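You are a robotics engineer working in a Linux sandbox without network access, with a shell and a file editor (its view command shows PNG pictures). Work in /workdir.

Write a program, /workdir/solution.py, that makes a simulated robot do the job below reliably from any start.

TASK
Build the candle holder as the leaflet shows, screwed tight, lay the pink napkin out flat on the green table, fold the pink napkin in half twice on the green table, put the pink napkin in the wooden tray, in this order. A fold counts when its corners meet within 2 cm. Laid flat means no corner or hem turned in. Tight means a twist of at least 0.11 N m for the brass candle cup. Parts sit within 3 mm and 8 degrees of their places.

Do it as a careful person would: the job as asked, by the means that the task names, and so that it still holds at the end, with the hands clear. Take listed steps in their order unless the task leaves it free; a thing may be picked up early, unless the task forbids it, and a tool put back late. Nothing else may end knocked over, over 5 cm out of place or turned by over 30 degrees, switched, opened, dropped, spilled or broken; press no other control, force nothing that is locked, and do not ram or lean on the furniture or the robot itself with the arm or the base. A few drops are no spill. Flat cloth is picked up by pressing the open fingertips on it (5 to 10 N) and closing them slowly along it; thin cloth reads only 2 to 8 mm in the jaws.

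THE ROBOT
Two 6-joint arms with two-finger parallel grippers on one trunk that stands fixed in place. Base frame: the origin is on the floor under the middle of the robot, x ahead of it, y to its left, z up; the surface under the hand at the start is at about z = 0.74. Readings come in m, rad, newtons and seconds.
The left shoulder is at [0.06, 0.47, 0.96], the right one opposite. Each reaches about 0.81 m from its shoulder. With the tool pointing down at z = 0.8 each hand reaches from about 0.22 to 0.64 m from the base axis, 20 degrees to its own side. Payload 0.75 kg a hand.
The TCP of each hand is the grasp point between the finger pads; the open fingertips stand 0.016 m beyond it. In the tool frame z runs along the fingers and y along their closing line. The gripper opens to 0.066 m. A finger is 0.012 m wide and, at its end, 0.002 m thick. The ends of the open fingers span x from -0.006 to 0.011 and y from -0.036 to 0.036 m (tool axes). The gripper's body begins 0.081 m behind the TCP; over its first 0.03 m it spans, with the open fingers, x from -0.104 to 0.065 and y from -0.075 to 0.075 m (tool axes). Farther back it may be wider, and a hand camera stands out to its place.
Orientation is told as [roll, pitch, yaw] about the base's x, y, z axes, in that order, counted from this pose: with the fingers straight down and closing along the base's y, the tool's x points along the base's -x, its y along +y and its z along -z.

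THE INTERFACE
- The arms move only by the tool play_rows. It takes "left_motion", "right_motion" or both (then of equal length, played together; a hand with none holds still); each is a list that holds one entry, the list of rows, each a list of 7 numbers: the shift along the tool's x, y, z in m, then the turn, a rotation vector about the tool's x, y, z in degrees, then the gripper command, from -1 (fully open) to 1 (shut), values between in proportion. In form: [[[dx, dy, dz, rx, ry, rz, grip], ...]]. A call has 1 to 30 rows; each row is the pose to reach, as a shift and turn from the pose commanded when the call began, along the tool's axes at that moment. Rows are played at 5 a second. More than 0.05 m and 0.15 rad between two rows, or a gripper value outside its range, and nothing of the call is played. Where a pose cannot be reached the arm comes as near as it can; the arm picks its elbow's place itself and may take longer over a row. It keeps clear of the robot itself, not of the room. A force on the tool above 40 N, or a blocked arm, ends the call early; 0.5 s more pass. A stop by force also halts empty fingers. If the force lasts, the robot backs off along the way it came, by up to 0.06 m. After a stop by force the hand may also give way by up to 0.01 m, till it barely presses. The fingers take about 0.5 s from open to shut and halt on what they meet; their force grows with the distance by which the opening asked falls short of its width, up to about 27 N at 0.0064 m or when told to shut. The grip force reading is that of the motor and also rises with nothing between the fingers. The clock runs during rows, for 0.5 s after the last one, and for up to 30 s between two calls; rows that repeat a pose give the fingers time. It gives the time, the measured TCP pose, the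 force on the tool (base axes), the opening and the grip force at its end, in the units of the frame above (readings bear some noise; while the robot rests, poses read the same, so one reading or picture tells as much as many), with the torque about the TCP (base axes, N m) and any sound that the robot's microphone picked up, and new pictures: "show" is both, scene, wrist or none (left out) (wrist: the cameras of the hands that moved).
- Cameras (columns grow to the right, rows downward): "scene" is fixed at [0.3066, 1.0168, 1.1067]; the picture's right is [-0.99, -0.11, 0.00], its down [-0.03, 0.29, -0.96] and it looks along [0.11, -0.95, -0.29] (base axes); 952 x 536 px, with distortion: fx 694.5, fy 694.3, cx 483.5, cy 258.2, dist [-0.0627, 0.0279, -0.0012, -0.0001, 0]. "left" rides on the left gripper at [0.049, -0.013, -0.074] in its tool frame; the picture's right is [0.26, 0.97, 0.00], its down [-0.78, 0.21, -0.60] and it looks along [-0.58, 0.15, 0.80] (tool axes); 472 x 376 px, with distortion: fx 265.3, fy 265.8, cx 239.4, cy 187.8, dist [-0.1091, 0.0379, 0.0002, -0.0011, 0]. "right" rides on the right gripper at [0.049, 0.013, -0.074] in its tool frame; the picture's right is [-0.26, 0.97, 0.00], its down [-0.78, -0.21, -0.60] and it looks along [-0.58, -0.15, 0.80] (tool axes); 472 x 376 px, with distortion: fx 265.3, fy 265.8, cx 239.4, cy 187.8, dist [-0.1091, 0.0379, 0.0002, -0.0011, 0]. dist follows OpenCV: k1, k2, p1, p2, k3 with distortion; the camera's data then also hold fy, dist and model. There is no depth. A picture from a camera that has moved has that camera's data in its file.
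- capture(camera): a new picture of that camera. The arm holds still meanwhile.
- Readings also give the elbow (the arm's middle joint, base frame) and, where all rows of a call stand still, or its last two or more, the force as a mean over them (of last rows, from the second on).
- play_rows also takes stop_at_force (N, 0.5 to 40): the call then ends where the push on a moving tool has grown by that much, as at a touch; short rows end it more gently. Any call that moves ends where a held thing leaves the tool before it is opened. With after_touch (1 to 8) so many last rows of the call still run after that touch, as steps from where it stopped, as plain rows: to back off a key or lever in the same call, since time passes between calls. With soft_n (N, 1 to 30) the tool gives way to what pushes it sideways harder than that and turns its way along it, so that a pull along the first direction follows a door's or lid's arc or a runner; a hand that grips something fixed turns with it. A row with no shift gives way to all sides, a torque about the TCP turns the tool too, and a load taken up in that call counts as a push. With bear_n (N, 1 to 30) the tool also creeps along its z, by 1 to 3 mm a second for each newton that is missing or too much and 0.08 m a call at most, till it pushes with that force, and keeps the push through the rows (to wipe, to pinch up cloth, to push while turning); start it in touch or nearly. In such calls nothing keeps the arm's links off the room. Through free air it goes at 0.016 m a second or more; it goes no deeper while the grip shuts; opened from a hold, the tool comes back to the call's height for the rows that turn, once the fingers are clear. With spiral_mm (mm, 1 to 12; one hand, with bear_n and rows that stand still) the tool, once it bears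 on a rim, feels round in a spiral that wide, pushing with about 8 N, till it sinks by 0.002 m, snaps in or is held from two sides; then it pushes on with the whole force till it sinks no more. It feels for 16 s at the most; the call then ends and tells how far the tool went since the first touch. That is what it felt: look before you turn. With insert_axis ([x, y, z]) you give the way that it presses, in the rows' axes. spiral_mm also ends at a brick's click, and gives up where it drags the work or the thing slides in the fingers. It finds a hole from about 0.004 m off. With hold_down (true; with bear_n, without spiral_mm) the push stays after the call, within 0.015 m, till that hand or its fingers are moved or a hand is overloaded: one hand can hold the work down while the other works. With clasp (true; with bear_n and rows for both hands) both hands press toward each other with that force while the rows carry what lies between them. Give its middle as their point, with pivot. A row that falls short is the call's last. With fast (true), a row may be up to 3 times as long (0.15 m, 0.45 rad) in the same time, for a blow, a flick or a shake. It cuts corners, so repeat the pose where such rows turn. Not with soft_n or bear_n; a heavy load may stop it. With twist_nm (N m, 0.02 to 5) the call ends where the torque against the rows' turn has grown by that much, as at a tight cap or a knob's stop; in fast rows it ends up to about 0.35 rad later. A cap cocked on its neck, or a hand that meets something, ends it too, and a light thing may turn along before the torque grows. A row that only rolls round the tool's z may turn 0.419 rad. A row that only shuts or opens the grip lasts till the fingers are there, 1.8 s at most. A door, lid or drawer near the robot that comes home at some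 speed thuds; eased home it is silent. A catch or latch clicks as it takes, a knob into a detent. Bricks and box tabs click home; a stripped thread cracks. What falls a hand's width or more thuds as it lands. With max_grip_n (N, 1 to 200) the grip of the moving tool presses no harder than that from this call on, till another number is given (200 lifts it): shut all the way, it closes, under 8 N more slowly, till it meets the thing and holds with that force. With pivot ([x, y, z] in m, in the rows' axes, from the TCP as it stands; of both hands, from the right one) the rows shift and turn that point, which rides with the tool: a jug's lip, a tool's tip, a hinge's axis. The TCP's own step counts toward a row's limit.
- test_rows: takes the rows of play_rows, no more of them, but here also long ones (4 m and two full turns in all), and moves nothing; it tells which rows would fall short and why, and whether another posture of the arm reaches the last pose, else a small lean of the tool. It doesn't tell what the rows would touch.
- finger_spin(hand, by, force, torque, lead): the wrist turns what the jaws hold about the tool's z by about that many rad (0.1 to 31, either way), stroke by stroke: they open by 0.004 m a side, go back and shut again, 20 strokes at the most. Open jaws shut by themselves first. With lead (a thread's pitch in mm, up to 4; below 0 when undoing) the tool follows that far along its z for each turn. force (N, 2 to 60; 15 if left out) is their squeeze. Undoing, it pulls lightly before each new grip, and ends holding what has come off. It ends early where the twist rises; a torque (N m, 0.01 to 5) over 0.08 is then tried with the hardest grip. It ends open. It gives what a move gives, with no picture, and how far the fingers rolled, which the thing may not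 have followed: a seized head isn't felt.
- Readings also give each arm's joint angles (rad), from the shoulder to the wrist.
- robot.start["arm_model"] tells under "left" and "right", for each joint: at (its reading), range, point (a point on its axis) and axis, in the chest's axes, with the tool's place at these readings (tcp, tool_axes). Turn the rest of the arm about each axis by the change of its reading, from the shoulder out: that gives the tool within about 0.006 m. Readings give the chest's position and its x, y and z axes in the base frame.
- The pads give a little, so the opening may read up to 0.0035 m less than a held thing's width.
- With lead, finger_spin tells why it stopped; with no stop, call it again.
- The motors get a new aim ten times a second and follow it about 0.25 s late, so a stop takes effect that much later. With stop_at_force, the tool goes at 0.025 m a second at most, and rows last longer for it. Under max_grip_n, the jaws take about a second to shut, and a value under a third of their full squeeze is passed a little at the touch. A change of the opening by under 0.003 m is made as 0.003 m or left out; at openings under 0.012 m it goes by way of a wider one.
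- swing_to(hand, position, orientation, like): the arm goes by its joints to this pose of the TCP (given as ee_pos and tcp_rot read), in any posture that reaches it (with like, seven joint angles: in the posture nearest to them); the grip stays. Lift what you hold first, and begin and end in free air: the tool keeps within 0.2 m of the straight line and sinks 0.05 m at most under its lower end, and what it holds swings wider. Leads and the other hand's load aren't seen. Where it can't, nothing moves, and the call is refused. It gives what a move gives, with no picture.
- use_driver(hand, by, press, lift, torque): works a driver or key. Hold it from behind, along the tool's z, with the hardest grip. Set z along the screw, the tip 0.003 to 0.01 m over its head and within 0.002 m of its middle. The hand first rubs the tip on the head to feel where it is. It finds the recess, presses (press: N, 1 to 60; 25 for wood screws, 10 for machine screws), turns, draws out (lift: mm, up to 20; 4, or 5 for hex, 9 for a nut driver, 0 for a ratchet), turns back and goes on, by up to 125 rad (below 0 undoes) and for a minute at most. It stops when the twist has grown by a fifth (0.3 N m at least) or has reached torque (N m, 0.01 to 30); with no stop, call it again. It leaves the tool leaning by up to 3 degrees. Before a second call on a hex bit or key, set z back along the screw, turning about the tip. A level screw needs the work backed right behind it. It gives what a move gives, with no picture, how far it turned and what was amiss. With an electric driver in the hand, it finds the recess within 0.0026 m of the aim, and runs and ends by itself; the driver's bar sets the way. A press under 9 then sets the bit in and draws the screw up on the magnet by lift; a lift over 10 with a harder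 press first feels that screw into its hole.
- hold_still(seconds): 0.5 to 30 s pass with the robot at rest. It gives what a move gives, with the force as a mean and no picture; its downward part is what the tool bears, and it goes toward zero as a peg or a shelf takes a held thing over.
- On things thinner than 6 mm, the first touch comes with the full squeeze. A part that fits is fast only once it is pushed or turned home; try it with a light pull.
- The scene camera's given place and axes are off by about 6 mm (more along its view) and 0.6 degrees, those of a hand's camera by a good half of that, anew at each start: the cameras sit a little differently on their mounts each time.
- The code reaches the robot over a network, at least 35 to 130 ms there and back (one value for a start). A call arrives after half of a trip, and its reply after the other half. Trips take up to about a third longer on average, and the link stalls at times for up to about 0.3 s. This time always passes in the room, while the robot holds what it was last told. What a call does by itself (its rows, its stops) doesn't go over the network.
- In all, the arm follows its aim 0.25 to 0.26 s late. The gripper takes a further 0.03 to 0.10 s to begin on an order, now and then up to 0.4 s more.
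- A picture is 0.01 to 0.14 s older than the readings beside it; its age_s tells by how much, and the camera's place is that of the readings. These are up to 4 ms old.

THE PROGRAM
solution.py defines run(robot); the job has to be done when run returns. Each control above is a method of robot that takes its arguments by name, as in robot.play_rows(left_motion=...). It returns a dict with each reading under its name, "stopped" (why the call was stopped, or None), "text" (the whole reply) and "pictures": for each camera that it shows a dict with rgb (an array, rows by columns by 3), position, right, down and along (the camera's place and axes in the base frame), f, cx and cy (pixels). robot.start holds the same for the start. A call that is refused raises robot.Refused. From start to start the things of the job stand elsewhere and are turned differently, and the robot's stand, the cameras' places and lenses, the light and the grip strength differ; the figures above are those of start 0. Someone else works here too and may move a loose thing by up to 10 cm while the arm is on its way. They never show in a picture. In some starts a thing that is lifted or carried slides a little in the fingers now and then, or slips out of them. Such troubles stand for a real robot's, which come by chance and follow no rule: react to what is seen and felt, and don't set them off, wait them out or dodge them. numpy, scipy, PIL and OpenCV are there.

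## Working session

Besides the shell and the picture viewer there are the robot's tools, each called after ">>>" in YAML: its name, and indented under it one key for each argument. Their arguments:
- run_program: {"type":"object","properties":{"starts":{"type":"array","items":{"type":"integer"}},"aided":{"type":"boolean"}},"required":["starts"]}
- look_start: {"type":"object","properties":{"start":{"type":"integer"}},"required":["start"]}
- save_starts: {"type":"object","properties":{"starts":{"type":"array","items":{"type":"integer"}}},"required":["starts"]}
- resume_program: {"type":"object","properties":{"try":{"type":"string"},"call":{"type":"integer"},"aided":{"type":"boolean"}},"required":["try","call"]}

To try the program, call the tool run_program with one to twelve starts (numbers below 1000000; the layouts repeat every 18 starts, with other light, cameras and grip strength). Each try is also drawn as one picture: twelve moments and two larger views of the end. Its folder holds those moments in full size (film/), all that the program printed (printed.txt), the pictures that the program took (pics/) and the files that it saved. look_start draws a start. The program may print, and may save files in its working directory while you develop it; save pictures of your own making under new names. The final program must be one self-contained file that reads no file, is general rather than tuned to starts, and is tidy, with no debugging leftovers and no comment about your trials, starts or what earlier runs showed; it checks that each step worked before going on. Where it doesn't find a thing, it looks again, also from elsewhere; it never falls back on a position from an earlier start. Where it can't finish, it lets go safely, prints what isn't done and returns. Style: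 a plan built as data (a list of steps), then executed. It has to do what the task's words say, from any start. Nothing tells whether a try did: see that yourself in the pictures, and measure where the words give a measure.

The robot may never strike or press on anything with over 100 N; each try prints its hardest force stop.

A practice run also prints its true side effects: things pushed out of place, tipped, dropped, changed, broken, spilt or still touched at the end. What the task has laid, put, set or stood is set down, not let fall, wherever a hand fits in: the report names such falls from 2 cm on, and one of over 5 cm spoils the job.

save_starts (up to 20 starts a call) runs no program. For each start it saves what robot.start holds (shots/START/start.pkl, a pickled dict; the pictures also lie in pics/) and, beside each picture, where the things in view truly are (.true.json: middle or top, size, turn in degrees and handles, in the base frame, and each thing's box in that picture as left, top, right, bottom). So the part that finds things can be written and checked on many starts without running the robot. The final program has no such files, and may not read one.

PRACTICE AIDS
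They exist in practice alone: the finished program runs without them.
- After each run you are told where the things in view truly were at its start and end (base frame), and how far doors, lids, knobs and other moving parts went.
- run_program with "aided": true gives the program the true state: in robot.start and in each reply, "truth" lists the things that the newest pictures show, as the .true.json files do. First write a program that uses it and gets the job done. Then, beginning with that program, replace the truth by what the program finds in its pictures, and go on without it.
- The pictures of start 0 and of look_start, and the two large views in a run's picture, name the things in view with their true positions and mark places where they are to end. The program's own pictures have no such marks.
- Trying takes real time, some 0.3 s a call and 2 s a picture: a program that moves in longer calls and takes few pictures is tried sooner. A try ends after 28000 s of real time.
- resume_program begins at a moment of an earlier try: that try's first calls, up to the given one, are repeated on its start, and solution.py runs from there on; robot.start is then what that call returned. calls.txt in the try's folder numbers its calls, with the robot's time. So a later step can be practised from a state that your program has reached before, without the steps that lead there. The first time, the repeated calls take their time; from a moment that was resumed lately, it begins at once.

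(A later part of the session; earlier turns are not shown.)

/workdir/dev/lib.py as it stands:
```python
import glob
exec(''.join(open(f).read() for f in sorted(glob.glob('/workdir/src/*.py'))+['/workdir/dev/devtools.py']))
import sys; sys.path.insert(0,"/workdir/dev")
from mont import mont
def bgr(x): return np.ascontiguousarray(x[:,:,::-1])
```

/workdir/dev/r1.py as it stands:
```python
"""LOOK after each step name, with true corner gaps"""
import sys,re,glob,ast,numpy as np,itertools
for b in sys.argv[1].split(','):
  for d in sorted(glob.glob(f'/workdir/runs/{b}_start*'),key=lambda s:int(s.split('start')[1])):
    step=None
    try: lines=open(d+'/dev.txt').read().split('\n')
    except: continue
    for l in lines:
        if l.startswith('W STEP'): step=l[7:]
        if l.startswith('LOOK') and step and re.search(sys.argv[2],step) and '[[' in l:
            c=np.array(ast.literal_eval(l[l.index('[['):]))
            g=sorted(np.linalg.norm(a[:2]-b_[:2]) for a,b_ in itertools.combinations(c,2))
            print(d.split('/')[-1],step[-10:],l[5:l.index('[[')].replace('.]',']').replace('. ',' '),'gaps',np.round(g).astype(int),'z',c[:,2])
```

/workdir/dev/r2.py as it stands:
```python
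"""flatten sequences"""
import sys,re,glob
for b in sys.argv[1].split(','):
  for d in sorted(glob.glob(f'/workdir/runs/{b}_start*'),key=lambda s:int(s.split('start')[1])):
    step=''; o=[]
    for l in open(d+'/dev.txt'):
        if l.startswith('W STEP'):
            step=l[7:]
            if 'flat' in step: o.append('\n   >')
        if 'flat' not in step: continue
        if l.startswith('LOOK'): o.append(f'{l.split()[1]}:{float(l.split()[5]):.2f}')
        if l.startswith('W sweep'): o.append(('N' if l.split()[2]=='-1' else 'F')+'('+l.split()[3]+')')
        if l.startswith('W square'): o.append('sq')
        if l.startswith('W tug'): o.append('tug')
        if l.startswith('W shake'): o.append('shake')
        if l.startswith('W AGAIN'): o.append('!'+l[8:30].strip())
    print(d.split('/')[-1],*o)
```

>>> run_program:
  starts: [4,22,11,29,15,33,0,1,3,8,10,17]
  aided: true

```text
start 4: the program ran to its end; ended at 218 s after 120 calls; force stops 1, the hardest at 40 N; side effects: none; picture: runs/044_start4/film.png
truly, at the start (base frame, m): birch foot middle [0.448, 0.24, 0.769], turned 80.0 degrees; teal leaf collar middle [0.333, 0.472, 0.746], turned 74.0 degrees; red berry ring middle [0.464, 0.46, 0.746], turned 24.0 degrees; brass drip dish middle [0.306, 0.241, 0.745], turned 159.0 degrees; short red candle middle [0.473, 0.379, 0.777], turned -174.0 degrees; brass candle cup middle [0.539, 0.205, 0.755], turned -31.0 degrees; pink napkin middle [0.377, 0.057, 0.755], its own corners [[0.406, 0.096, 0.741], [0.459, 0.038, 0.744], [0.405, -0.079, 0.741], [0.29, 0.142, 0.741]], 33% lying open; green table top [0.555, 0.05, 0.74], turned -90.0 degrees; wooden tray top [0.514, -0.271, 0.745], turned -104.0 degrees; wooden tray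 middle [0.514, -0.271, 0.754], turned -104.0 degrees; candle holder leaflet middle [0.766, 0.241, 0.873], turned -82.0 degrees
truly, at the end (base frame, m): birch foot middle [0.45, 0.354, 0.769], turned 76.0 degrees; teal leaf collar middle [0.333, 0.472, 0.746], turned 74.0 degrees; red berry ring middle [0.464, 0.46, 0.746], turned 24.0 degrees; brass drip dish middle [0.311, 0.333, 0.745], turned 152.0 degrees; short red candle middle [0.479, 0.404, 0.777], turned 171.0 degrees; brass candle cup middle [0.543, 0.317, 0.755], turned -35.0 degrees; pink napkin middle [0.45, -0.205, 0.757], its own corners [[0.366, -0.279, 0.741], [0.422, -0.007, 0.744], [0.347, -0.171, 0.776], [0.543, -0.262, 0.746]], 38% lying open; green table top [0.555, 0.05, 0.74], turned -90.0 degrees; wooden tray top [0.528, -0.294, 0.745], turned -104.0 degrees; wooden tray middle [0.528, -0.294, 0.754], turned -104.0 degrees; twine roll middle [0.385, -0.55, 0.759], turned -90.0 degrees
truly, parts that move: brown mailer left inner wall turns from 90 (shut) to 0 (open) degrees: -0 at the start, -0 to -0 on the way, -0 at the end; brown mailer left lid wing turns from 90 (shut) to 0 (open) degrees: 0 at the start, 0 to 0 on the way, 0 at the end; brown mailer left back ear turns from 90 (shut) to 0 (open) degrees: 0 at the start, 0 to 0 on the way, 0 at the end; brown mailer left outer wall turns from 90 (shut) to 0 (open) degrees: -0 at the start, -0 to -0 on the way, -0 at the end
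left: [] rt 715

start 22: the program ran to its end; ended at 221 s after 122 calls; force stops 0; side effects: none; picture: runs/044_start22/film.png
truly, at the start (base frame, m): birch foot middle [0.448, 0.241, 0.769], turned 80.0 degrees; teal leaf collar middle [0.333, 0.473, 0.746], turned 74.0 degrees; red berry ring middle [0.464, 0.46, 0.746], turned 24.0 degrees; brass drip dish middle [0.306, 0.242, 0.745], turned 159.0 degrees; short red candle middle [0.473, 0.379, 0.777], turned -174.0 degrees; brass candle cup middle [0.539, 0.205, 0.755], turned -31.0 degrees; pink napkin middle [0.377, 0.057, 0.755], its own corners [[0.406, 0.096, 0.741], [0.459, 0.039, 0.744], [0.405, -0.079, 0.741], [0.29, 0.142, 0.741]], 33% lying open; green table top [0.555, 0.05, 0.74], turned -90.0 degrees; wooden tray top [0.515, -0.271, 0.745], turned -104.0 degrees; wooden tray middle [0.515, -0.271, 0.754], turned -104.0 degrees
truly, at the end (base frame, m): birch foot middle [0.452, 0.352, 0.769], turned 77.0 degrees; teal leaf collar middle [0.333, 0.473, 0.746], turned 74.0 degrees; red berry ring middle [0.464, 0.46, 0.746], turned 24.0 degrees; brass drip dish middle [0.311, 0.332, 0.745], turned 152.0 degrees; short red candle middle [0.478, 0.402, 0.777], turned 167.0 degrees; brass candle cup middle [0.543, 0.32, 0.755], turned -36.0 degrees; pink napkin middle [0.518, -0.292, 0.753], its own corners [[0.447, -0.194, 0.753], [0.508, -0.187, 0.746], [0.427, -0.252, 0.746], [0.421, -0.235, 0.749]], 29% lying open; green table top [0.555, 0.05, 0.74], turned -90.0 degrees; wooden tray top [0.515, -0.271, 0.745], turned -104.0 degrees; wooden tray middle [0.515, -0.271, 0.754], turned -104.0 degrees; twine roll middle [0.385, -0.55, 0.759], turned -90.0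 degrees
truly, parts that move: brown mailer left inner wall turns from 90 (shut) to 0 (open) degrees: -0 at the start, -0 to -0 on the way, -0 at the end; brown mailer left wall top turns from 90 (shut) to 0 (open) degrees: -0 at the start, -0 to -0 on the way, -0 at the end; brown mailer left outer wall turns from 90 (shut) to 0 (open) degrees: -0 at the start, -0 to -0 on the way, -0 at the end; brown mailer left back ear turns from 90 (shut) to 0 (open) degrees: 0 at the start, 0 to 0 on the way, 0 at the end; brown mailer left front ear turns from 90 (shut) to 0 (open) degrees: -0 at the start, -0 to -0 on the way, -0 at the end; brown mailer left lid wing turns from 90 (shut) to 0 (open) degrees: 0 at the start, 0 to 0 on the way, 0 at the end
left: [] rt 730

start 11: the program ran to its end; ended at 441 s after 226 calls; force stops 0; side effects: none; picture: runs/044_start11/film.png
truly, at the start (base frame, m): birch foot middle [0.439, 0.361, 0.769], turned 174.0 degrees; teal leaf collar middle [0.303, 0.368, 0.746], turned 88.0 degrees; red berry ring middle [0.379, 0.206, 0.746], turned 72.0 degrees; brass drip dish middle [0.559, 0.246, 0.745], turned 171.0 degrees; short red candle middle [0.303, 0.463, 0.777], turned 33.0 degrees; brass candle cup middle [0.573, 0.148, 0.755], turned 120.0 degrees; pink napkin middle [0.395, 0.024, 0.756], its own corners [[0.436, 0.031, 0.741], [0.473, -0.026, 0.748], [0.392, -0.087, 0.741], [0.309, 0.135, 0.741]], 31% lying open; green table top [0.555, 0.0, 0.74], turned -90.0 degrees; wooden tray top [0.422, -0.355, 0.745], turned -86.0 degrees; wooden tray middle [0.422, -0.355, 0.754], turned -86.0 degrees
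truly, at the end (base frame, m): birch foot middle [0.45, 0.372, 0.769], turned 168.0 degrees; teal leaf collar middle [0.303, 0.368, 0.746], turned 88.0 degrees; red berry ring middle [0.381, 0.338, 0.746], turned 59.0 degrees; brass drip dish middle [0.561, 0.359, 0.745], turned 169.0 degrees; short red candle middle [0.303, 0.463, 0.777], turned 33.0 degrees; brass candle cup middle [0.575, 0.318, 0.753], turned -176.0 degrees; pink napkin middle [0.499, -0.002, 0.744], its own corners [[0.563, 0.139, 0.741], [0.569, -0.151, 0.742], [0.574, -0.163, 0.742], [0.559, 0.138, 0.741]], 46% lying open; green table top [0.555, 0.0, 0.74], turned -90.0 degrees; wooden tray top [0.422, -0.355, 0.745], turned -86.0 degrees; wooden tray middle [0.422, -0.355, 0.754], turned -86.0 degrees; candle holder leaflet middle [0.766, 0.185, 0.873], turned -84.0 degrees
truly, parts that move: brown mailer left inner wall turns from 90 (shut) to 0 (open) degrees: -0 at the start, -0 to -0 on the way, -0 at the end; brown mailer left outer wall turns from 90 (shut) to 0 (open) degrees: -0 at the start, -0 to -0 on the way, -0 at the end; brown mailer left front ear turns from 90 (shut) to 0 (open) degrees: -0 at the start, -0 to -0 on the way, -0 at the end; light switch rocker turns from -7 (shut) to 7 (open) degrees: 7 at the start, 7 to 7 on the way, 7 at the end
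lay the napkin out flat: the fingers have not got the napkin
fold the napkin in half again: the layers have wedged between the fingers
fold the napkin in half again: the napkin does not lie folded in half
lay the napkin out flat: the fingers have not got the napkin
left: ['late'] rt 1638

start 29: the program ran to its end; ended at 226 s after 122 calls; force stops 0; side effects: none; picture: runs/044_start29/film.png
truly, at the start (base frame, m): birch foot middle [0.439, 0.361, 0.769], turned 174.0 degrees; teal leaf collar middle [0.303, 0.368, 0.746], turned 88.0 degrees; red berry ring middle [0.379, 0.206, 0.746], turned 72.0 degrees; brass drip dish middle [0.559, 0.246, 0.745], turned 171.0 degrees; short red candle middle [0.303, 0.463, 0.777], turned 33.0 degrees; brass candle cup middle [0.573, 0.148, 0.755], turned 120.0 degrees; pink napkin middle [0.395, 0.024, 0.756], its own corners [[0.436, 0.031, 0.741], [0.473, -0.026, 0.748], [0.392, -0.087, 0.741], [0.309, 0.135, 0.741]], 31% lying open; green table top [0.555, 0.0, 0.74], turned -90.0 degrees; wooden tray top [0.422, -0.355, 0.745], turned -86.0 degrees; wooden tray middle [0.422, -0.355, 0.754], turned -86.0 degrees
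truly, at the end (base frame, m): birch foot middle [0.451, 0.373, 0.769], turned 167.0 degrees; teal leaf collar middle [0.303, 0.368, 0.746], turned 88.0 degrees; red berry ring middle [0.382, 0.336, 0.746], turned 78.0 degrees; brass drip dish middle [0.547, 0.346, 0.745], turned -173.0 degrees; short red candle middle [0.303, 0.463, 0.777], turned 33.0 degrees; brass candle cup middle [0.58, 0.321, 0.755], turned 131.0 degrees; pink napkin middle [0.396, -0.355, 0.751], its own corners [[0.465, -0.266, 0.747], [0.44, -0.267, 0.746], [0.446, -0.266, 0.746], [0.463, -0.264, 0.746]], 25% lying open; green table top [0.555, 0.0, 0.74], turned -90.0 degrees; wooden tray top [0.422, -0.355, 0.745], turned -86.0 degrees; wooden tray middle [0.422, -0.355, 0.754], turned -86.0 degrees; twine roll middle [0.385, -0.6, 0.759], turned -90.0 degrees
truly, parts that move: light switch rocker turns from -7 (shut) to 7 (open) degrees: 7 at the start, 7 to 7 on the way, 7 at the end; brown mailer left inner wall turns from 90 (shut) to 0 (open) degrees: -0 at the start, -0 to -0 on the way, -0 at the end; brown mailer left outer wall turns from 90 (shut) to 0 (open) degrees: -0 at the start, -0 to -0 on the way, -0 at the end; brown mailer left wall top turns from 90 (shut) to 0 (open) degrees: -0 at the start, -0 to -0 on the way, -0 at the end; brown mailer left back ear turns from 90 (shut) to 0 (open) degrees: 0 at the start, 0 to 0 on the way, 0 at the end; brown mailer left front ear turns from 90 (shut) to 0 (open) degrees: -0 at the start, -0 to -0 on the way, -0 at the end; brown mailer left lid wing turns from 90 (shut) to 0 (open) degrees: 0 at the start, 0 to 0 on the way, 0 at the end
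left: [] rt 722

start 15: the program ran to its end; ended at 491 s after 249 calls; force stops 0; side effects: none; picture: runs/044_start15/film.png
truly, at the start (base frame, m): birch foot middle [0.543, 0.26, 0.769], turned -11.0 degrees; teal leaf collar middle [0.507, 0.468, 0.746], turned -109.0 degrees; red berry ring middle [0.634, 0.433, 0.746], turned 33.0 degrees; brass drip dish middle [0.431, 0.215, 0.745], turned -141.0 degrees; short red candle middle [0.424, 0.308, 0.777], turned 31.0 degrees; brass candle cup middle [0.656, 0.228, 0.755], turned 114.0 degrees; pink napkin middle [0.522, 0.051, 0.76], its own corners [[0.564, 0.078, 0.74], [0.61, 0.03, 0.758], [0.578, 0.013, 0.758], [0.402, 0.091, 0.741]], 27% lying open; green table top [0.605, 0.05, 0.74], turned -90.0 degrees; wooden tray top [0.515, -0.295, 0.745], turned -88.0 degrees
truly, at the end (base frame, m): birch foot middle [0.539, 0.359, 0.769], turned -3.0 degrees; teal leaf collar middle [0.507, 0.468, 0.746], turned -109.0 degrees; red berry ring middle [0.634, 0.433, 0.746], turned 33.0 degrees; brass drip dish middle [0.425, 0.34, 0.745], turned -125.0 degrees; short red candle middle [0.419, 0.376, 0.777], turned 58.0 degrees; brass candle cup middle [0.655, 0.35, 0.753], turned 166.0 degrees; pink napkin middle [0.465, 0.009, 0.742], its own corners [[0.625, -0.141, 0.744], [0.306, -0.136, 0.748], [0.309, 0.108, 0.741], [0.593, 0.108, 0.741]], 85% lying open; green table top [0.605, 0.05, 0.74], turned -90.0 degrees; wooden tray top [0.515, -0.295, 0.745], turned -88.0 degrees; wooden tray middle [0.515, -0.295, 0.754], turned -88.0 degrees; twine roll middle [0.435, -0.55, 0.759], turned -90.0 degrees; candle holder leaflet middle [0.814, 0.246, 0.873], turned -95.0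 degrees
truly, parts that move: brown mailer left inner wall turns from 90 (shut) to 0 (open) degrees: -0 at the start, -0 to -0 on the way, -0 at the end; brown mailer left front ear turns from 90 (shut) to 0 (open) degrees: -0 at the start, -0 to -0 on the way, -0 at the end; brown mailer left outer wall turns from 90 (shut) to 0 (open) degrees: -0 at the start, -0 to -0 on the way, -0 at the end; light switch rocker turns from -7 (shut) to 7 (open) degrees: 7 at the start, 7 to 7 on the way, 7 at the end
lay the napkin out flat: the fingers have not got the napkin
lay the napkin out flat: the fingers have not got the napkin
lay the napkin out flat: the fingers have not got the napkin
left: ['late'] rt 1520

start 33: the program ran to its end; ended at 389 s after 201 calls; force stops 0; side effects: none; picture: runs/044_start33/film.png
truly, at the start (base frame, m): birch foot middle [0.543, 0.26, 0.769], turned -11.0 degrees; teal leaf collar middle [0.507, 0.468, 0.746], turned -109.0 degrees; red berry ring middle [0.635, 0.433, 0.746], turned 33.0 degrees; brass drip dish middle [0.431, 0.215, 0.745], turned -141.0 degrees; short red candle middle [0.425, 0.307, 0.777], turned 31.0 degrees; brass candle cup middle [0.656, 0.228, 0.755], turned 114.0 degrees; pink napkin middle [0.522, 0.051, 0.76], its own corners [[0.564, 0.078, 0.74], [0.61, 0.03, 0.758], [0.578, 0.013, 0.758], [0.402, 0.091, 0.741]], 27% lying open; green table top [0.605, 0.05, 0.74], turned -90.0 degrees; wooden tray top [0.515, -0.295, 0.745], turned -88.0 degrees; wooden tray middle [0.515, -0.295, 0.754], turned -88.0 degrees
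truly, at the end (base frame, m): birch foot middle [0.543, 0.359, 0.769], turned -4.0 degrees; teal leaf collar middle [0.507, 0.468, 0.746], turned -109.0 degrees; red berry ring middle [0.635, 0.433, 0.746], turned 33.0 degrees; brass drip dish middle [0.427, 0.34, 0.745], turned -125.0 degrees; short red candle middle [0.42, 0.377, 0.777], turned 58.0 degrees; brass candle cup middle [0.651, 0.333, 0.753], turned -153.0 degrees; pink napkin middle [0.524, -0.303, 0.749], its own corners [[0.453, -0.225, 0.757], [0.485, -0.205, 0.746], [0.477, -0.206, 0.749], [0.436, -0.23, 0.746]], 27% lying open; green table top [0.605, 0.05, 0.74], turned -90.0 degrees; wooden tray top [0.515, -0.295, 0.745], turned -88.0 degrees; wooden tray middle [0.515, -0.295, 0.754], turned -88.0 degrees; twine roll middle [0.435, -0.55, 0.759], turned -90.0 degrees
truly, parts that move: brown mailer left inner wall turns from 90 (shut) to 0 (open) degrees: -0 at the start, -0 to -0 on the way, -0 at the end; brown mailer left front ear turns from 90 (shut) to 0 (open) degrees: -0 at the start, -0 to -0 on the way, -0 at the end; brown mailer left outer wall turns from 90 (shut) to 0 (open) degrees: -0 at the start, -0 to -0 on the way, -0 at the end; brown mailer left back ear turns from 90 (shut) to 0 (open) degrees: 0 at the start, 0 to 0 on the way, 0 at the end; brown mailer left wall top turns from 90 (shut) to 0 (open) degrees: -0 at the start, -0 to -0 on the way, -0 at the end; brown mailer left lid wing turns from 90 (shut) to 0 (open) degrees: 0 at the start, 0 to 0 on the way, 0 at the end
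lay the napkin out flat: the fingers have not got the napkin
left: [] rt 1246

start 0: the program ran to its end; ended at 335 s after 191 calls; force stops 0; side effects: none; picture: runs/044_start0/film.png
truly, at the start (base frame, m): birch foot middle [0.34, 0.11, 0.769], turned 27.0 degrees; teal leaf collar middle [0.314, 0.32, 0.746], turned -104.0 degrees; red berry ring middle [0.574, 0.222, 0.746], turned -105.0 degrees; brass drip dish middle [0.546, 0.342, 0.745], turned 35.0 degrees; short red candle middle [0.521, 0.132, 0.777], turned -77.0 degrees; brass candle cup middle [0.457, 0.314, 0.755], turned -61.0 degrees; pink napkin middle [0.392, -0.111, 0.756], its own corners [[0.423, -0.071, 0.741], [0.474, -0.135, 0.748], [0.366, -0.219, 0.741], [0.285, -0.035, 0.742]], 33% lying open; green table top [0.555, -0.05, 0.74], turned -90.0 degrees; wooden tray top [0.403, -0.402, 0.745], turned -85.0 degrees; wooden tray middle [0.403, -0.402, 0.754], turned -85.0 degrees
truly, at the end (base frame, m): birch foot middle [0.342, 0.364, 0.769], turned 21.0 degrees; teal leaf collar middle [0.283, 0.436, 0.746], turned -72.0 degrees; red berry ring middle [0.581, 0.365, 0.746], turned -80.0 degrees; brass drip dish middle [0.526, 0.379, 0.745], turned 73.0 degrees; short red candle middle [0.555, 0.329, 0.75], turned -98.0 degrees; brass candle cup middle [0.457, 0.314, 0.755], turned -61.0 degrees; pink napkin middle [0.379, -0.388, 0.748], its own corners [[0.445, -0.308, 0.748], [0.452, -0.305, 0.746], [0.443, -0.293, 0.748], [0.432, -0.297, 0.748]], 26% lying open; green table top [0.555, -0.05, 0.74], turned -90.0 degrees; wooden tray top [0.403, -0.402, 0.745], turned -85.0 degrees; wooden tray middle [0.403, -0.402, 0.754], turned -85.0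 degrees; twine roll middle [0.385, -0.65, 0.759], turned -90.0 degrees
truly, parts that move: brown mailer left inner wall turns from 90 (shut) to 0 (open) degrees: -0 at the start, -0 to -0 on the way, -0 at the end; brown mailer left outer wall turns from 90 (shut) to 0 (open) degrees: -0 at the start, -0 to -0 on the way, -0 at the end; brown mailer left front ear turns from 90 (shut) to 0 (open) degrees: -0 at the start, -0 to -0 on the way, -0 at the end; brown mailer left back ear turns from 90 (shut) to 0 (open) degrees: 0 at the start, 0 to 0 on the way, 0 at the end; brown mailer left lid wing turns from 90 (shut) to 0 (open) degrees: 0 at the start, 0 to 0 on the way, 0 at the end
lay the napkin out flat: the fingers have not got the napkin
left: [] rt 1019

start 1: the program ran to its end; ended at 590 s after 341 calls; force stops 0; side effects: none; picture: runs/044_start1/film.png
truly, at the start (base frame, m): birch foot middle [0.542, 0.143, 0.769], turned 163.0 degrees; teal leaf collar middle [0.351, 0.387, 0.746], turned -91.0 degrees; red berry ring middle [0.491, 0.278, 0.746], turned 121.0 degrees; brass drip dish middle [0.634, 0.396, 0.745], turned -95.0 degrees; short red candle middle [0.413, 0.245, 0.777], turned -22.0 degrees; brass candle cup middle [0.474, 0.417, 0.755], turned -81.0 degrees; pink napkin middle [0.471, -0.018, 0.754], its own corners [[0.505, 0.012, 0.741], [0.566, -0.045, 0.741], [0.505, -0.158, 0.741], [0.351, 0.044, 0.741]], 36% lying open; green table top [0.605, 0.0, 0.74], turned -90.0 degrees; wooden tray top [0.477, -0.329, 0.745], turned -88.0 degrees; wooden tray middle [0.477, -0.329, 0.754], turned -88.0 degrees
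truly, at the end (base frame, m): birch foot middle [0.534, 0.363, 0.769], turned 172.0 degrees; teal leaf collar middle [0.351, 0.387, 0.746], turned -91.0 degrees; red berry ring middle [0.459, 0.363, 0.746], turned -164.0 degrees; brass drip dish middle [0.634, 0.396, 0.745], turned -95.0 degrees; short red candle middle [0.404, 0.322, 0.777], turned 14.0 degrees; brass candle cup middle [0.474, 0.417, 0.755], turned -81.0 degrees; pink napkin middle [0.478, 0.016, 0.744], its own corners [[0.612, -0.169, 0.746], [0.294, -0.105, 0.741], [0.409, 0.138, 0.754], [0.599, 0.134, 0.741]], 84% lying open; green table top [0.605, 0.0, 0.74], turned -90.0 degrees; wooden tray top [0.477, -0.329, 0.745], turned -88.0 degrees; wooden tray middle [0.477, -0.329, 0.754], turned -88.0 degrees; candle holder leaflet middle [0.798, 0.251, 0.873], turned -87.0 degrees
truly, parts that move: brown mailer left inner wall turns from 90 (shut) to 0 (open) degrees: -0 at the start, -0 to -0 on the way, -0 at the end; brown mailer left outer wall turns from 90 (shut) to 0 (open) degrees: -0 at the start, -0 to -0 on the way, -0 at the end; brown mailer left front ear turns from 90 (shut) to 0 (open) degrees: -0 at the start, -0 to -0 on the way, -0 at the end
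lay the napkin out flat: the fingers have not got the napkin
left: ['late'] rt 1605

start 3: the program ran to its end; ended at 290 s after 157 calls; force stops 0; side effects: ch cup on the floor; ch candle on the floor; picture: runs/044_start3/film.png
truly, at the start (base frame, m): birch foot middle [0.587, 0.34, 0.769], turned -2.0 degrees; teal leaf collar middle [0.454, 0.228, 0.746], turned -114.0 degrees; red berry ring middle [0.567, 0.087, 0.746], turned 49.0 degrees; brass drip dish middle [0.445, 0.102, 0.745], turned -145.0 degrees; short red candle middle [0.449, 0.388, 0.777], turned -85.0 degrees; brass candle cup middle [0.457, 0.333, 0.755], turned 110.0 degrees; pink napkin middle [0.46, -0.018, 0.759], its own corners [[0.499, -0.012, 0.741], [0.526, -0.081, 0.753], [0.409, -0.156, 0.741], [0.419, 0.048, 0.741]], 28% lying open; green table top [0.605, -0.05, 0.74], turned -90.0 degrees; wooden tray top [0.429, -0.394, 0.745], turned -101.0 degrees; wooden tray middle [0.429, -0.394, 0.754], turned -101.0 degrees
truly, at the end (base frame, m): birch foot middle [0.604, 0.409, 0.769], turned -15.0 degrees; teal leaf collar middle [0.438, 0.408, 0.747], turned -106.0 degrees; red berry ring middle [0.566, 0.34, 0.746], turned -36.0 degrees; brass drip dish middle [0.439, 0.338, 0.745], turned -134.0 degrees; pink napkin middle [0.437, -0.403, 0.75], its own corners [[0.393, -0.313, 0.758], [0.403, -0.313, 0.762], [0.416, -0.291, 0.746], [0.416, -0.317, 0.747]], 27% lying open; green table top [0.605, -0.05, 0.74], turned -90.0 degrees; wooden tray top [0.429, -0.395, 0.745], turned -101.0 degrees; wooden tray middle [0.429, -0.395, 0.754], turned -101.0 degrees; twine roll middle [0.435, -0.65, 0.759], turned -90.0 degrees
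truly, parts that move: brown mailer left inner wall turns from 90 (shut) to 0 (open) degrees: -0 at the start, -0 to -0 on the way, -0 at the end; brown mailer left wall top turns from 90 (shut) to 0 (open) degrees: -0 at the start, -0 to -0 on the way, -0 at the end; brown mailer left outer wall turns from 90 (shut) to 0 (open) degrees: -0 at the start, -0 to -0 on the way, -0 at the end; brown mailer left back ear turns from 90 (shut) to 0 (open) degrees: 0 at the start, 0 to 0 on the way, 0 at the end; brown mailer left lid wing turns from 90 (shut) to 0 (open) degrees: 0 at the start, 0 to 0 on the way, 0 at the end; brown mailer left front ear turns from 90 (shut) to 0 (open) degrees: -0 at the start, -0 to -0 on the way, -0 at the end
left: [] rt 866

start 8: the program ran to its end; ended at 487 s after 256 calls; force stops 0; side effects: ch dish on the floor; picture: runs/044_start8/film.png
truly, at the start (base frame, m): birch foot middle [0.457, 0.055, 0.769], turned -153.0 degrees; teal leaf collar middle [0.311, 0.305, 0.746], turned -101.0 degrees; red berry ring middle [0.562, 0.299, 0.746], turned 172.0 degrees; brass drip dish middle [0.446, 0.27, 0.745], turned -42.0 degrees; short red candle middle [0.33, 0.073, 0.777], turned 80.0 degrees; brass candle cup middle [0.35, 0.183, 0.755], turned 28.0 degrees; pink napkin middle [0.396, -0.125, 0.755], its own corners [[0.437, -0.086, 0.741], [0.496, -0.144, 0.756], [0.392, -0.232, 0.741], [0.307, -0.022, 0.741]], 36% lying open; green table top [0.555, -0.1, 0.74], turned -90.0 degrees; wooden tray top [0.446, -0.436, 0.745], turned -89.0 degrees; wooden tray middle [0.446, -0.436, 0.754], turned -89.0 degrees
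truly, at the end (base frame, m): birch foot middle [0.454, 0.359, 0.769], turned -146.0 degrees; teal leaf collar middle [0.308, 0.371, 0.746], turned -87.0 degrees; red berry ring middle [0.559, 0.338, 0.746], turned -180.0 degrees; short red candle middle [0.326, 0.32, 0.777], turned 114.0 degrees; brass candle cup middle [0.352, 0.324, 0.755], turned 50.0 degrees; pink napkin middle [0.415, -0.011, 0.742], its own corners [[0.57, 0.157, 0.741], [0.576, -0.167, 0.741], [0.281, -0.172, 0.741], [0.286, 0.137, 0.754]], 92% lying open; green table top [0.555, -0.1, 0.74], turned -90.0 degrees; wooden tray top [0.446, -0.436, 0.745], turned -89.0 degrees; wooden tray middle [0.446, -0.436, 0.754], turned -89.0 degrees
truly, parts that move: light switch rocker turns from -7 (shut) to 7 (open) degrees: 7 at the start, 7 to 7 on the way, 7 at the end
fold the napkin in half again: the layers have wedged between the fingers
fold the napkin in half again: the napkin does not lie folded in half
lay the napkin out flat: the fingers have not got the napkin
left: ['late'] rt 1544

start 10: the program ran to its end; ended at 415 s after 224 calls; force stops 0; side effects: none; picture: runs/044_start10/film.png
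truly, at the start (base frame, m): birch foot middle [0.574, 0.315, 0.769], turned -164.0 degrees; teal leaf collar middle [0.431, 0.376, 0.746], turned 162.0 degrees; red berry ring middle [0.436, 0.103, 0.746], turned -8.0 degrees; brass drip dish middle [0.527, 0.15, 0.745], turned 38.0 degrees; short red candle middle [0.574, 0.402, 0.777], turned 102.0 degrees; brass candle cup middle [0.698, 0.291, 0.755], turned -62.0 degrees; pink napkin middle [0.468, -0.088, 0.756], its own corners [[0.503, -0.055, 0.741], [0.55, -0.125, 0.741], [0.458, -0.247, 0.741], [0.368, -0.022, 0.741]], 35% lying open; green table top [0.655, -0.05, 0.74], turned -90.0 degrees; wooden tray top [0.567, -0.385, 0.745], turned -102.0 degrees; wooden tray middle [0.567, -0.385, 0.754], turned -102.0 degrees
truly, at the end (base frame, m): birch foot middle [0.624, 0.35, 0.769], turned -178.0 degrees; teal leaf collar middle [0.426, 0.42, 0.746], turned 177.0 degrees; red berry ring middle [0.436, 0.345, 0.746], turned -8.0 degrees; brass drip dish middle [0.523, 0.344, 0.745], turned 28.0 degrees; short red candle middle [0.574, 0.402, 0.777], turned 102.0 degrees; brass candle cup middle [0.699, 0.338, 0.753], turned 22.0 degrees; pink napkin middle [0.565, -0.394, 0.751], its own corners [[0.519, -0.304, 0.75], [0.549, -0.281, 0.746], [0.54, -0.284, 0.748], [0.487, -0.322, 0.746]], 28% lying open; green table top [0.655, -0.05, 0.74], turned -90.0 degrees; wooden tray top [0.567, -0.385, 0.745], turned -102.0 degrees; wooden tray middle [0.567, -0.385, 0.754], turned -102.0 degrees; twine roll middle [0.485, -0.65, 0.759], turned -90.0 degrees
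truly, parts that move: brown mailer left inner wall turns from 90 (shut) to 0 (open) degrees: -0 at the start, -0 to -0 on the way, -0 at the end; light switch rocker turns from -7 (shut) to 7 (open) degrees: 7 at the start, 7 to 7 on the way, 7 at the end; brown mailer left wall top turns from 90 (shut) to 0 (open) degrees: -0 at the start, -0 to -0 on the way, -0 at the end; brown mailer left back ear turns from 90 (shut) to 0 (open) degrees: 0 at the start, 0 to 0 on the way, 0 at the end; brown mailer left lid wing turns from 90 (shut) to 0 (open) degrees: 0 at the start, 0 to 0 on the way, 0 at the end; brown mailer left outer wall turns from 90 (shut) to 0 (open) degrees: -0 at the start, -0 to -0 on the way, -0 at the end; brown mailer left front ear turns from 90 (shut) to 0 (open) degrees: -0 at the start, -0 to -0 on the way, -0 at the end
left: [] rt 1185

start 17: the program crashed; ended at 66 s after 44 calls; force stops 0; side effects: none; picture: runs/044_start17/film.png
truly, at the start (base frame, m): birch foot middle [0.334, 0.289, 0.769], turned -1.0 degrees; teal leaf collar middle [0.487, 0.332, 0.746], turned 11.0 degrees; red berry ring middle [0.294, 0.409, 0.746], turned 64.0 degrees; brass drip dish middle [0.235, 0.15, 0.745], turned 19.0 degrees; short red candle middle [0.409, 0.168, 0.777], turned 89.0 degrees; brass candle cup middle [0.475, 0.11, 0.755], turned 158.0 degrees; pink napkin middle [0.349, 0.013, 0.755], its own corners [[0.394, 0.051, 0.74], [0.443, -0.022, 0.741], [0.331, -0.071, 0.741], [0.281, 0.114, 0.741]], 34% lying open; green table top [0.505, 0.0, 0.74], turned -90.0 degrees; wooden tray top [0.395, -0.352, 0.745], turned -88.0 degrees; candle holder leaflet middle [0.719, 0.246, 0.873], turned -90.0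 degrees; wooden tray middle [0.395, -0.352, 0.754], turned -88.0 degrees
truly, at the end (base frame, m): birch foot middle [0.337, 0.36, 0.769], turned -2.0 degrees; teal leaf collar middle [0.484, 0.361, 0.746], turned 20.0 degrees; red berry ring middle [0.288, 0.418, 0.746], turned 73.0 degrees; brass drip dish middle [0.235, 0.15, 0.745], turned 19.0 degrees; short red candle middle [0.414, 0.319, 0.778], turned 45.0 degrees; brass candle cup middle [0.475, 0.11, 0.755], turned 158.0 degrees; pink napkin middle [0.349, 0.013, 0.755], its own corners [[0.394, 0.051, 0.74], [0.443, -0.022, 0.741], [0.331, -0.071, 0.741], [0.281, 0.114, 0.741]], 34% lying open; wooden tray top [0.395, -0.352, 0.745], turned -88.0 degrees; wooden tray middle [0.395, -0.352, 0.754], turned -88.0 degrees; candle holder leaflet middle [0.719, 0.246, 0.873], turned -90.0 degrees; twine roll middle [0.335, -0.6, 0.759], turned -90.0 degrees; brown mailer left inner wall middle [0.31, -0.706, 0.741], turned to -0.0 degrees (shut 90.0, open 0.0); brown mailer left wall top middle [0.31, -0.735, 0.741], turned to -0.0 degrees (shut 90.0, open 0.0); brown mailer left outer wall middle [0.31, -0.765, 0.741], turned to -0.0 degrees (shut 90.0, open 0.0); brown mailer left front ear middle [0.234, -0.773, 0.741], turned to -0.0 degrees (shut 90.0, open 0.0)
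truly, parts that move: brown mailer left inner wall turns from 90 (shut) to 0 (open) degrees: -0 at the start, -0 to -0 on the way, -0 at the end; brown mailer left wall top turns from 90 (shut) to 0 (open) degrees: -0 at the start, -0 to -0 on the way, -0 at the end; brown mailer left outer wall turns from 90 (shut) to 0 (open) degrees: -0 at the start, -0 to -0 on the way, -0 at the end; brown mailer left back ear turns from 90 (shut) to 0 (open) degrees: 0 at the start, 0 to 0 on the way, 0 at the end; light switch rocker turns from -7 (shut) to 7 (open) degrees: 7 at the start, 7 to 7 on the way, 7 at the end; brown mailer left front ear turns from 90 (shut) to 0 (open) degrees: -0 at the start, -0 to -0 on the way, -0 at the end
Traceback (most recent call last):
  File "solution.py", line 2435, in run
    robot,body,room,b,f=dev_setup(robot)
                        ~~~~~~~~~^^^^^^^
  File "solution.py", line 2431, in dev_setup
    if clear and robot.start['t']<0.5: dev_clear(body,room,b)
                                       ~~~~~~~~~^^^^^^^^^^^^^
  File "solution.py", line 2415, in dev_clear
    body.travel({arm:raised(a,0.11)},grip=g); body.go(arm,a); body.go(arm,z,speed=0.1); body.go(arm,raised(z,0.11))
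                     ~~~~~~^^^^^^^^
  File "solution.py", line 134, in raised
    return pose[0] + UP * height, pose[1]
           ~~~~^^^
TypeError: 'NoneType' object is not subscriptable
```

```bash
cd /workdir; python3 dev/r2.py 044;  python3 dev/r1.py 044 'in half$'; python3 dev/r1.py 044 'again|tray'
```

```text
044_start0 
   > 53:0.32 N(282) 77:0.96 sq 87:0.99 N(322) !the fingers have not g 
   > 102:0.99 F(322) 123:0.99
044_start1 
   > 48:0.35 N(297) 69:0.97 sq 81:0.97 sq 93:0.96 sq 105:0.98 sq 117:0.97 F(317) 138:0.97 sq 150:0.95 sq 162:0.97 sq 174:0.97 sq 186:0.98 F(313) 207:0.99 sq 219:0.98 N(320) 241:0.98 N(295) !the fingers have not g 
   > 255:0.95 F(284) 277:0.96 N(286) 298:0.93 N(302) 320:0.91 F(336) 341:0.85
044_start3 
   > 53:0.54 F(316) 78:0.96 sq 90:0.97
044_start4 
   > 21:0.33 N(318) 42:0.98 sq 54:1.00
044_start8 
   > 63:0.35 N(323) 87:0.85 F(329) 108:0.92 sq 120:0.98 
   > 157:0.46 N(296) 178:0.52 N(328) 199:0.50 F(332) !the fingers have not g 
   > 213:0.48 F(322) 234:0.99 F(316) 256:0.93
044_start10 
   > 53:0.35 N(299) 77:0.92 sq 89:0.90 sq 101:0.88 F(282) 122:0.92 F(317) 143:0.97 sq 155:1.01
044_start11 
   > 21:0.29 N(305) !the fingers have not g 
   > 35:0.33 F(272) 56:0.43 N(309) 80:0.76 F(311) 101:0.96 sq 113:0.99 
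   > 150:0.46 N(299) 171:0.47 N(322) !the fingers have not g 
   > 185:0.47 F(341) 205:0.49 F(333) 226:0.48
044_start15 
   > 21:0.25 N(328) 46:0.35 F(361) 70:0.45 N(316) 94:0.89 N(310) 116:0.96 sq 128:0.91 sq 140:0.95 sq 152:0.92 sq 164:0.92 F(268) !the fingers have not g 
   > 178:0.91 N(310) 200:0.91 F(269) !the fingers have not g 
   > 214:0.90 F(245) 235:0.86 N(276) !the fingers have not g 
   > 249:0.86
044_start17
044_start22 
   > 21:0.33 N(317) 42:0.98 sq 54:0.99
044_start29 
   > 21:0.29 N(312) 42:0.96 sq 54:0.98
044_start33 
   > 21:0.25 N(253) 43:0.58 F(321) 65:0.71 N(301) 87:0.93 N(323) !the fingers have not g 
   > 101:0.91 N(309) 122:0.97 sq 134:1.00
044_start0 in in half 142 rt 669 area 0.507 [157 319 164 285] [346 337] [168 333] [ 6  7  3 10] True 0.52 0.751  gaps [  4   5 323 324 327 328] z [3 5 1 1]
044_start3 in in half 109 rt 543 area 0.511 [159 314 163 292] [347 339] [168 328] [ 4  7 11  6] True 0.51 0.754  gaps [  9  29 295 303 314 321] z [ 1  3 14  9]
044_start4 in in half 73 rt 428 area 0.506 [158 311 160 306] [346 349] [163 337] [ 3  1 20  9] True 0.51 0.756  gaps [  7  28 311 318 326 333] z [10  1  1  1]
044_start8 in in half 139 rt 670 area 0.501 [154 314 164 287] [345 334] [169 328] [7 6 3 7] True 0.51 0.753  gaps [  4   4 313 315 317 319] z [1 1 3 1]
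044_start10 in in half 174 rt 831 area 0.51 [164 317 157 300] [351 344] [167 326] [4 3 5 2] True 0.51 0.754  gaps [  1   2 318 318 319 319] z [14  3  1  1]
044_start11 in in half 132 rt 914 area 0.506 [150 309 156 303] [348 335] [167 330] [ 6 12  8 13] True 0.5 0.763  gaps [  1  12 315 316 320 320] z [3 4 3 1]
044_start22 in in half 73 rt 413 area 0.498 [148 301 149 309] [331 347] [167 330] [32  7  0  9] True 0.51 0.768  gaps [ 14  33 295 302 315 320] z [9 1 1 1]
044_start29 in in half 73 rt 391 area 0.497 [160 312 151 302] [346 342] [162 328] [ 1  4  4 11] True 0.51 0.755  gaps [  2   7 319 319 323 323] z [ 2 10 11  1]
044_start33 in in half 153 rt 967 area 0.524 [160 319 156 308] [352 351] [168 338] [7 4 8 8] True 0.51 0.754  gaps [  4  16 309 313 322 326] z [10 11  1  1]
044_start0 half again 164 rt 810 area 0.267 [159 154 157 154] [216 225] [170 173] [26  3  7  1] True 0.27 0.758  gaps [ 1  5  6 20 20 25] z [2 1 1 1]
044_start0 n the tray 191 rt 1019 area 0.268 [162 157 153 161] [224 223] [171 175] [11  1  7 15] True 0.26 0.766  gaps [ 8 12 15 15 17 22] z [8 6 8 8]
044_start3 half again 131 rt 710 area 0.269 [162 155 147 150] [217 217] [175 166] [12 14  4  8] True 0.27 0.759  gaps [10 11 15 25 27 33] z [9 9 1 2]
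044_start3 n the tray 157 rt 866 area 0.268 [161 162 158 145] [220 222] [173 185] [13 34  2  1] True 0.27 0.773  gaps [10 14 23 26 26 32] z [18 22  6  7]
044_start4 half again 95 rt 585 area 0.359 [151 199 168 207] [224 288] [180 284] [ 2 18 33  0] True 0.33 0.776  gaps [  7 111 114 114 205 205] z [9 1 1 1]
044_start4 n the tray 120 rt 715 area 0.339 [159 140 186 263] [286 228] [184 273] [6 4 3 6] False 0.38 0.784  gaps [110 178 180 216 278 282] z [ 1  4 36  6]
044_start8 half again 154 rt 754 area 0.46 [158 291 157 279] [321 330] [168 298] [3 6 3 1] True 0.46 0.766  gaps [  3   5 275 278 281 283] z [2 1 2 1]
044_start10 half again 197 rt 1016 area 0.271 [187 142 158 144] [218 230] [191 173] [31  0  4  7] True 0.28 0.759  gaps [11 38 48 52 59 82] z [5 1 1 1]
044_start10 n the tray 224 rt 1185 area 0.277 [148 186 144 140] [219 216] [190 191] [27  5  7  1] True 0.28 0.774  gaps [ 9 29 37 38 65 74] z [10  6  8  6]
044_start11 half again 147 rt 1024 area 0.463 [156 291 152 276] [320 325] [168 301] [4 6 5 1] True 0.46 0.761  gaps [  1  14 276 276 286 287] z [3 4 2 1]
044_start22 half again 95 rt 576 area 0.295 [156 179 144 163] [213 241] [191 192] [22 13 13  9] True 0.3 0.779  gaps [33 45 52 59 71 76] z [8 1 1 2]
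044_start22 n the tray 122 rt 730 area 0.294 [178 166 152 154] [218 239] [200 183] [27 10  2  9] True 0.29 0.775  gaps [ 18  49  61  61  99 104] z [13  6  6  9]
044_start29 half again 95 rt 572 area 0.258 [153 148 162 159] [212 228] [170 176] [ 3 14 15  0] True 0.26 0.767  gaps [ 5 12 13 17 18 21] z [3 0 1 1]
044_start29 n the tray 122 rt 722 area 0.245 [154 139 150 161] [210 217] [167 164] [13  0  9  6] True 0.25 0.775  gaps [ 3  6 17 19 23 25] z [7 6 6 6]
044_start33 half again 175 rt 1080 area 0.276 [177 143 158 152] [217 228] [184 171] [20  5  8  3] True 0.28 0.762  gaps [20 25 28 40 43 60] z [12  0  1  1]
044_start33 n the tray 201 rt 1246 area 0.274 [182 145 156 150] [225 222] [184 175] [32  4  3  7] True 0.27 0.767  gaps [ 8 18 31 38 48 55] z [17  6  9  6]
```

```bash
cd /workdir; for s in 4 22 11 29 33 0 3 8 10; do echo "== $s"; awk '/W STEP fold the napkin in half again/{p=1} /W STEP lay/{p=0} p' runs/044_start$s/dev.txt | grep -E '^W (line|pinch|carried|AGAIN|carry|NOT)' | cut -c3-150; done
```

```text
== 4
line left [-0.0007  0.0044]
line right [-0.0003  0.002 ]
pinch [10, 10] [0.0018, 0.002] [0.0018, 0.002]
carried [0.0015, 0.002] [[246, 79, 17], [283, 78, 9], [304, -44, 1], [188, -68, -35]]
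carried [0.0015, 0.002] [[323, 66, 10], [327, 65, 1], [326, -46, 1], [240, -119, 1]]
NOT FOLDED
carry kind 5.07 [(1.39, -1.03), (2.16, -1.03)]
pinch [14] [0.002] [0.002]
carried [0.002] [[295, 23, 9], [325, 60, 1], [325, -52, 1], [281, -177, 1]]
carried [0.002] [[276, -34, 10], [325, 59, 1], [323, -55, 1], [361, -219, 1]]
carried [0.002] [[366, -280, 1], [422, -7, 2], [351, -168, 39], [544, -264, 6]]
== 22
line left [ 0.0001 -0.0005]
line right [-0.  0.]
pinch [9, 9] [0.0017, 0.0028] [0.0017, 0.0025]
carried [0.0017, 0.0025] [[261, 88, 8], [281, 62, 12], [284, 4, 1], [231, 29, 1]]
carried [0.0017, 0.0025] [[317, 77, 8], [330, 48, 1], [331, 3, 1], [282, 16, 1]]
NOT FOLDED
carry kind 5.42 [(0.62, -1.02), (1.38, -1.02)]
pinch [12] [0.0028] [0.0028]
carried [0.0028] [[357, 40, 6], [370, 15, 1], [350, -28, 1], [314, -15, 1]]
carried [0.0025] [[403, 3, 7], [416, -25, 1], [389, -58, 1], [357, -40, 1]]
carried [0.0028] [[447, -193, 11], [507, -186, 6], [427, -250, 6], [421, -240, 8]]
== 11
line left [ 0.0003 -0.002 ]
line right [ 0.0009 -0.0049]
AGAIN the layers have wedged between the fingers
AGAIN the napkin does not lie folded in half
== 29
line left [ 0.0005 -0.0025]
line right [ 0.0005 -0.0029]
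pinch [15, 12] [0.0027, 0.0024] [0.0027, 0.0024]
carried [0.0027, 0.0024] [[249, 88, 13], [274, 80, 13], [269, 81, 11], [259, 91, 17]]
carried [0.0027, 0.0027] [[309, 91, 2], [319, 71, 0], [319, 76, 1], [322, 89, 1]]
carry kind 5.33 [(1.33, -2.29), (1.83, -0.72)]
pinch [15] [0.0042] [0.0042]
carried [0.0042] [[364, 39, 3], [369, 26, 0], [370, 31, 1], [370, 38, 3]]
carried [0.0042] [[431, -36, 4], [432, -50, 0], [434, -46, 1], [436, -39, 3]]
carried [0.0039] [[461, -264, 6], [437, -266, 6], [442, -264, 6], [459, -262, 6]]
== 33
line left [ 0.001  -0.0079]
line right [ 0.0007 -0.0055]
pinch [10, 10] [0.0041, 0.0017] [0.0041, 0.0017]
carried [0.0041, 0.0017] [[237, 97, 14], [279, 106, 41], [266, 121, 26], [252, 93, -10]]
carried [0.0041, 0.0017] [[316, 102, 12], [355, 99, 0], [335, 118, 2], [296, 99, 1]]
NOT FOLDED
carry kind 5.32 [(1.12, -0.75), (1.47, -2.32)]
pinch [13] [0.0024] [0.0024]
carried [0.0024] [[363, 61, 10], [401, 51, 0], [385, 74, 2], [342, 59, 1]]
carried [0.0024] [[412, -4, 12], [446, -21, 0], [435, 4, 2], [389, -4, 1]]
carried [0.002] [[453, -228, 15], [484, -207, 6], [476, -208, 9], [436, -235, 6]]
== 0
line left [ 0.0006 -0.0029]
line right [ 0.0002 -0.001 ]
pinch [9, 10] [0.0034, 0.0027] [0.0034, 0.0027]
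carried [0.0034, 0.0027] [[258, 106, 10], [282, 111, 25], [276, 104, 6], [266, 99, 5]]
carried [0.0034, 0.0027] [[322, 102, 3], [341, 105, 1], [322, 101, 1], [318, 98, 1]]
carry kind 5.31 [(1.3, -2.29), (1.99, -0.72)]
pinch [11] [0.0027] [0.0027]
carried [0.0027] [[383, 54, 4], [400, 58, 1], [382, 59, 2], [376, 50, 2]]
carried [0.0027] [[457, -26, 3], [472, -30, 1], [455, -21, 1], [447, -28, 1]]
carried [0.0027] [[442, -306, 8], [448, -303, 6], [439, -293, 8], [427, -297, 8]]
== 3
line left [ 0.0002 -0.002 ]
line right [ 0.0005 -0.0055]
pinch [12, 12] [0.0031, 0.0022] [0.0031, 0.0022]
carried [0.0031, 0.0022] [[247, 95, 3], [247, 106, 6], [267, 101, 11], [263, 90, 19]]
carried [0.0031, 0.0022] [[304, 95, 9], [307, 106, 9], [317, 103, 1], [327, 79, 2]]
carry kind 5.41 [(1.56, -0.98), (1.65, -2.55)]
pinch [13] [0.0022] [0.0022]
carried [0.0019] [[355, 55, 16], [364, 59, 19], [373, 70, 1], [374, 43, 2]]
carried [0.0019] [[394, -23, 16], [404, -21, 20], [417, -11, 1], [412, -38, 2]]
carried [0.0019] [[392, -309, 19], [404, -307, 24], [413, -287, 6], [415, -314, 7]]
== 8
line left [ 0.0015 -0.0073]
line right [ 0.0009 -0.0044]
AGAIN the layers have wedged between the fingers
AGAIN the napkin does not lie folded in half
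== 10
line left [-0.0001  0.0015]
line right [ 0.     -0.0005]
pinch [17, 11] [0.0038, 0.0023] [0.0038, 0.0023]
carried [0.0035, 0.0023] [[275, 96, 29], [318, 84, 37], [297, 95, 29], [275, 65, -1]]
carried [0.0035, 0.0023] [[352, 93, 5], [404, 67, 1], [362, 97, 1], [323, 70, 1]]
NOT FOLDED
carry kind 5.39 [(0.79, -0.99), (1.56, -0.99)]
pinch [14] [0.0023] [0.0023]
carried [0.0023] [[400, 34, 4], [439, 22, 1], [411, 51, 1], [364, 14, 1]]
carried [0.0023] [[465, -41, 1], [500, -63, 1], [484, -27, 1], [423, -50, 1]]
carried [0.0023] [[520, -304, 10], [550, -283, 6], [541, -285, 8], [488, -323, 6]]
```

```bash
cd /workdir; cat dev/p5.py; python3 dev/p5.py 044 3 210 0:142 3:109 4:73 8:139 10:174 11:132 22:73 29:73 33:153
```

```text
"""montage of crops: run:n ..."""
exec(open('/workdir/dev/lib.py').read())
cols=int(sys.argv[2]); half=int(sys.argv[3]); ims=[]; names=[]
for a in sys.argv[4:]:
    s,n=a.split(':'); im=cv2.imread(f'runs/{sys.argv[1]}_start{s}/nap{int(n):03d}.png')
    m=(im[...,0]==255)&(im[...,1]==120); ys,xs=np.nonzero(m); cy,cx=(ys.min()+ys.max())//2,(xs.min()+xs.max())//2
    im=cv2.copyMakeBorder(im,300,300,300,300,0); ims.append(im[cy+300-half:cy+300+half,cx+300-half:cx+300+half]); names.append(a)
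cv2.imwrite('v/a.png',mont(ims,cols,min(1.0,1400/cols/2/half),names))
```

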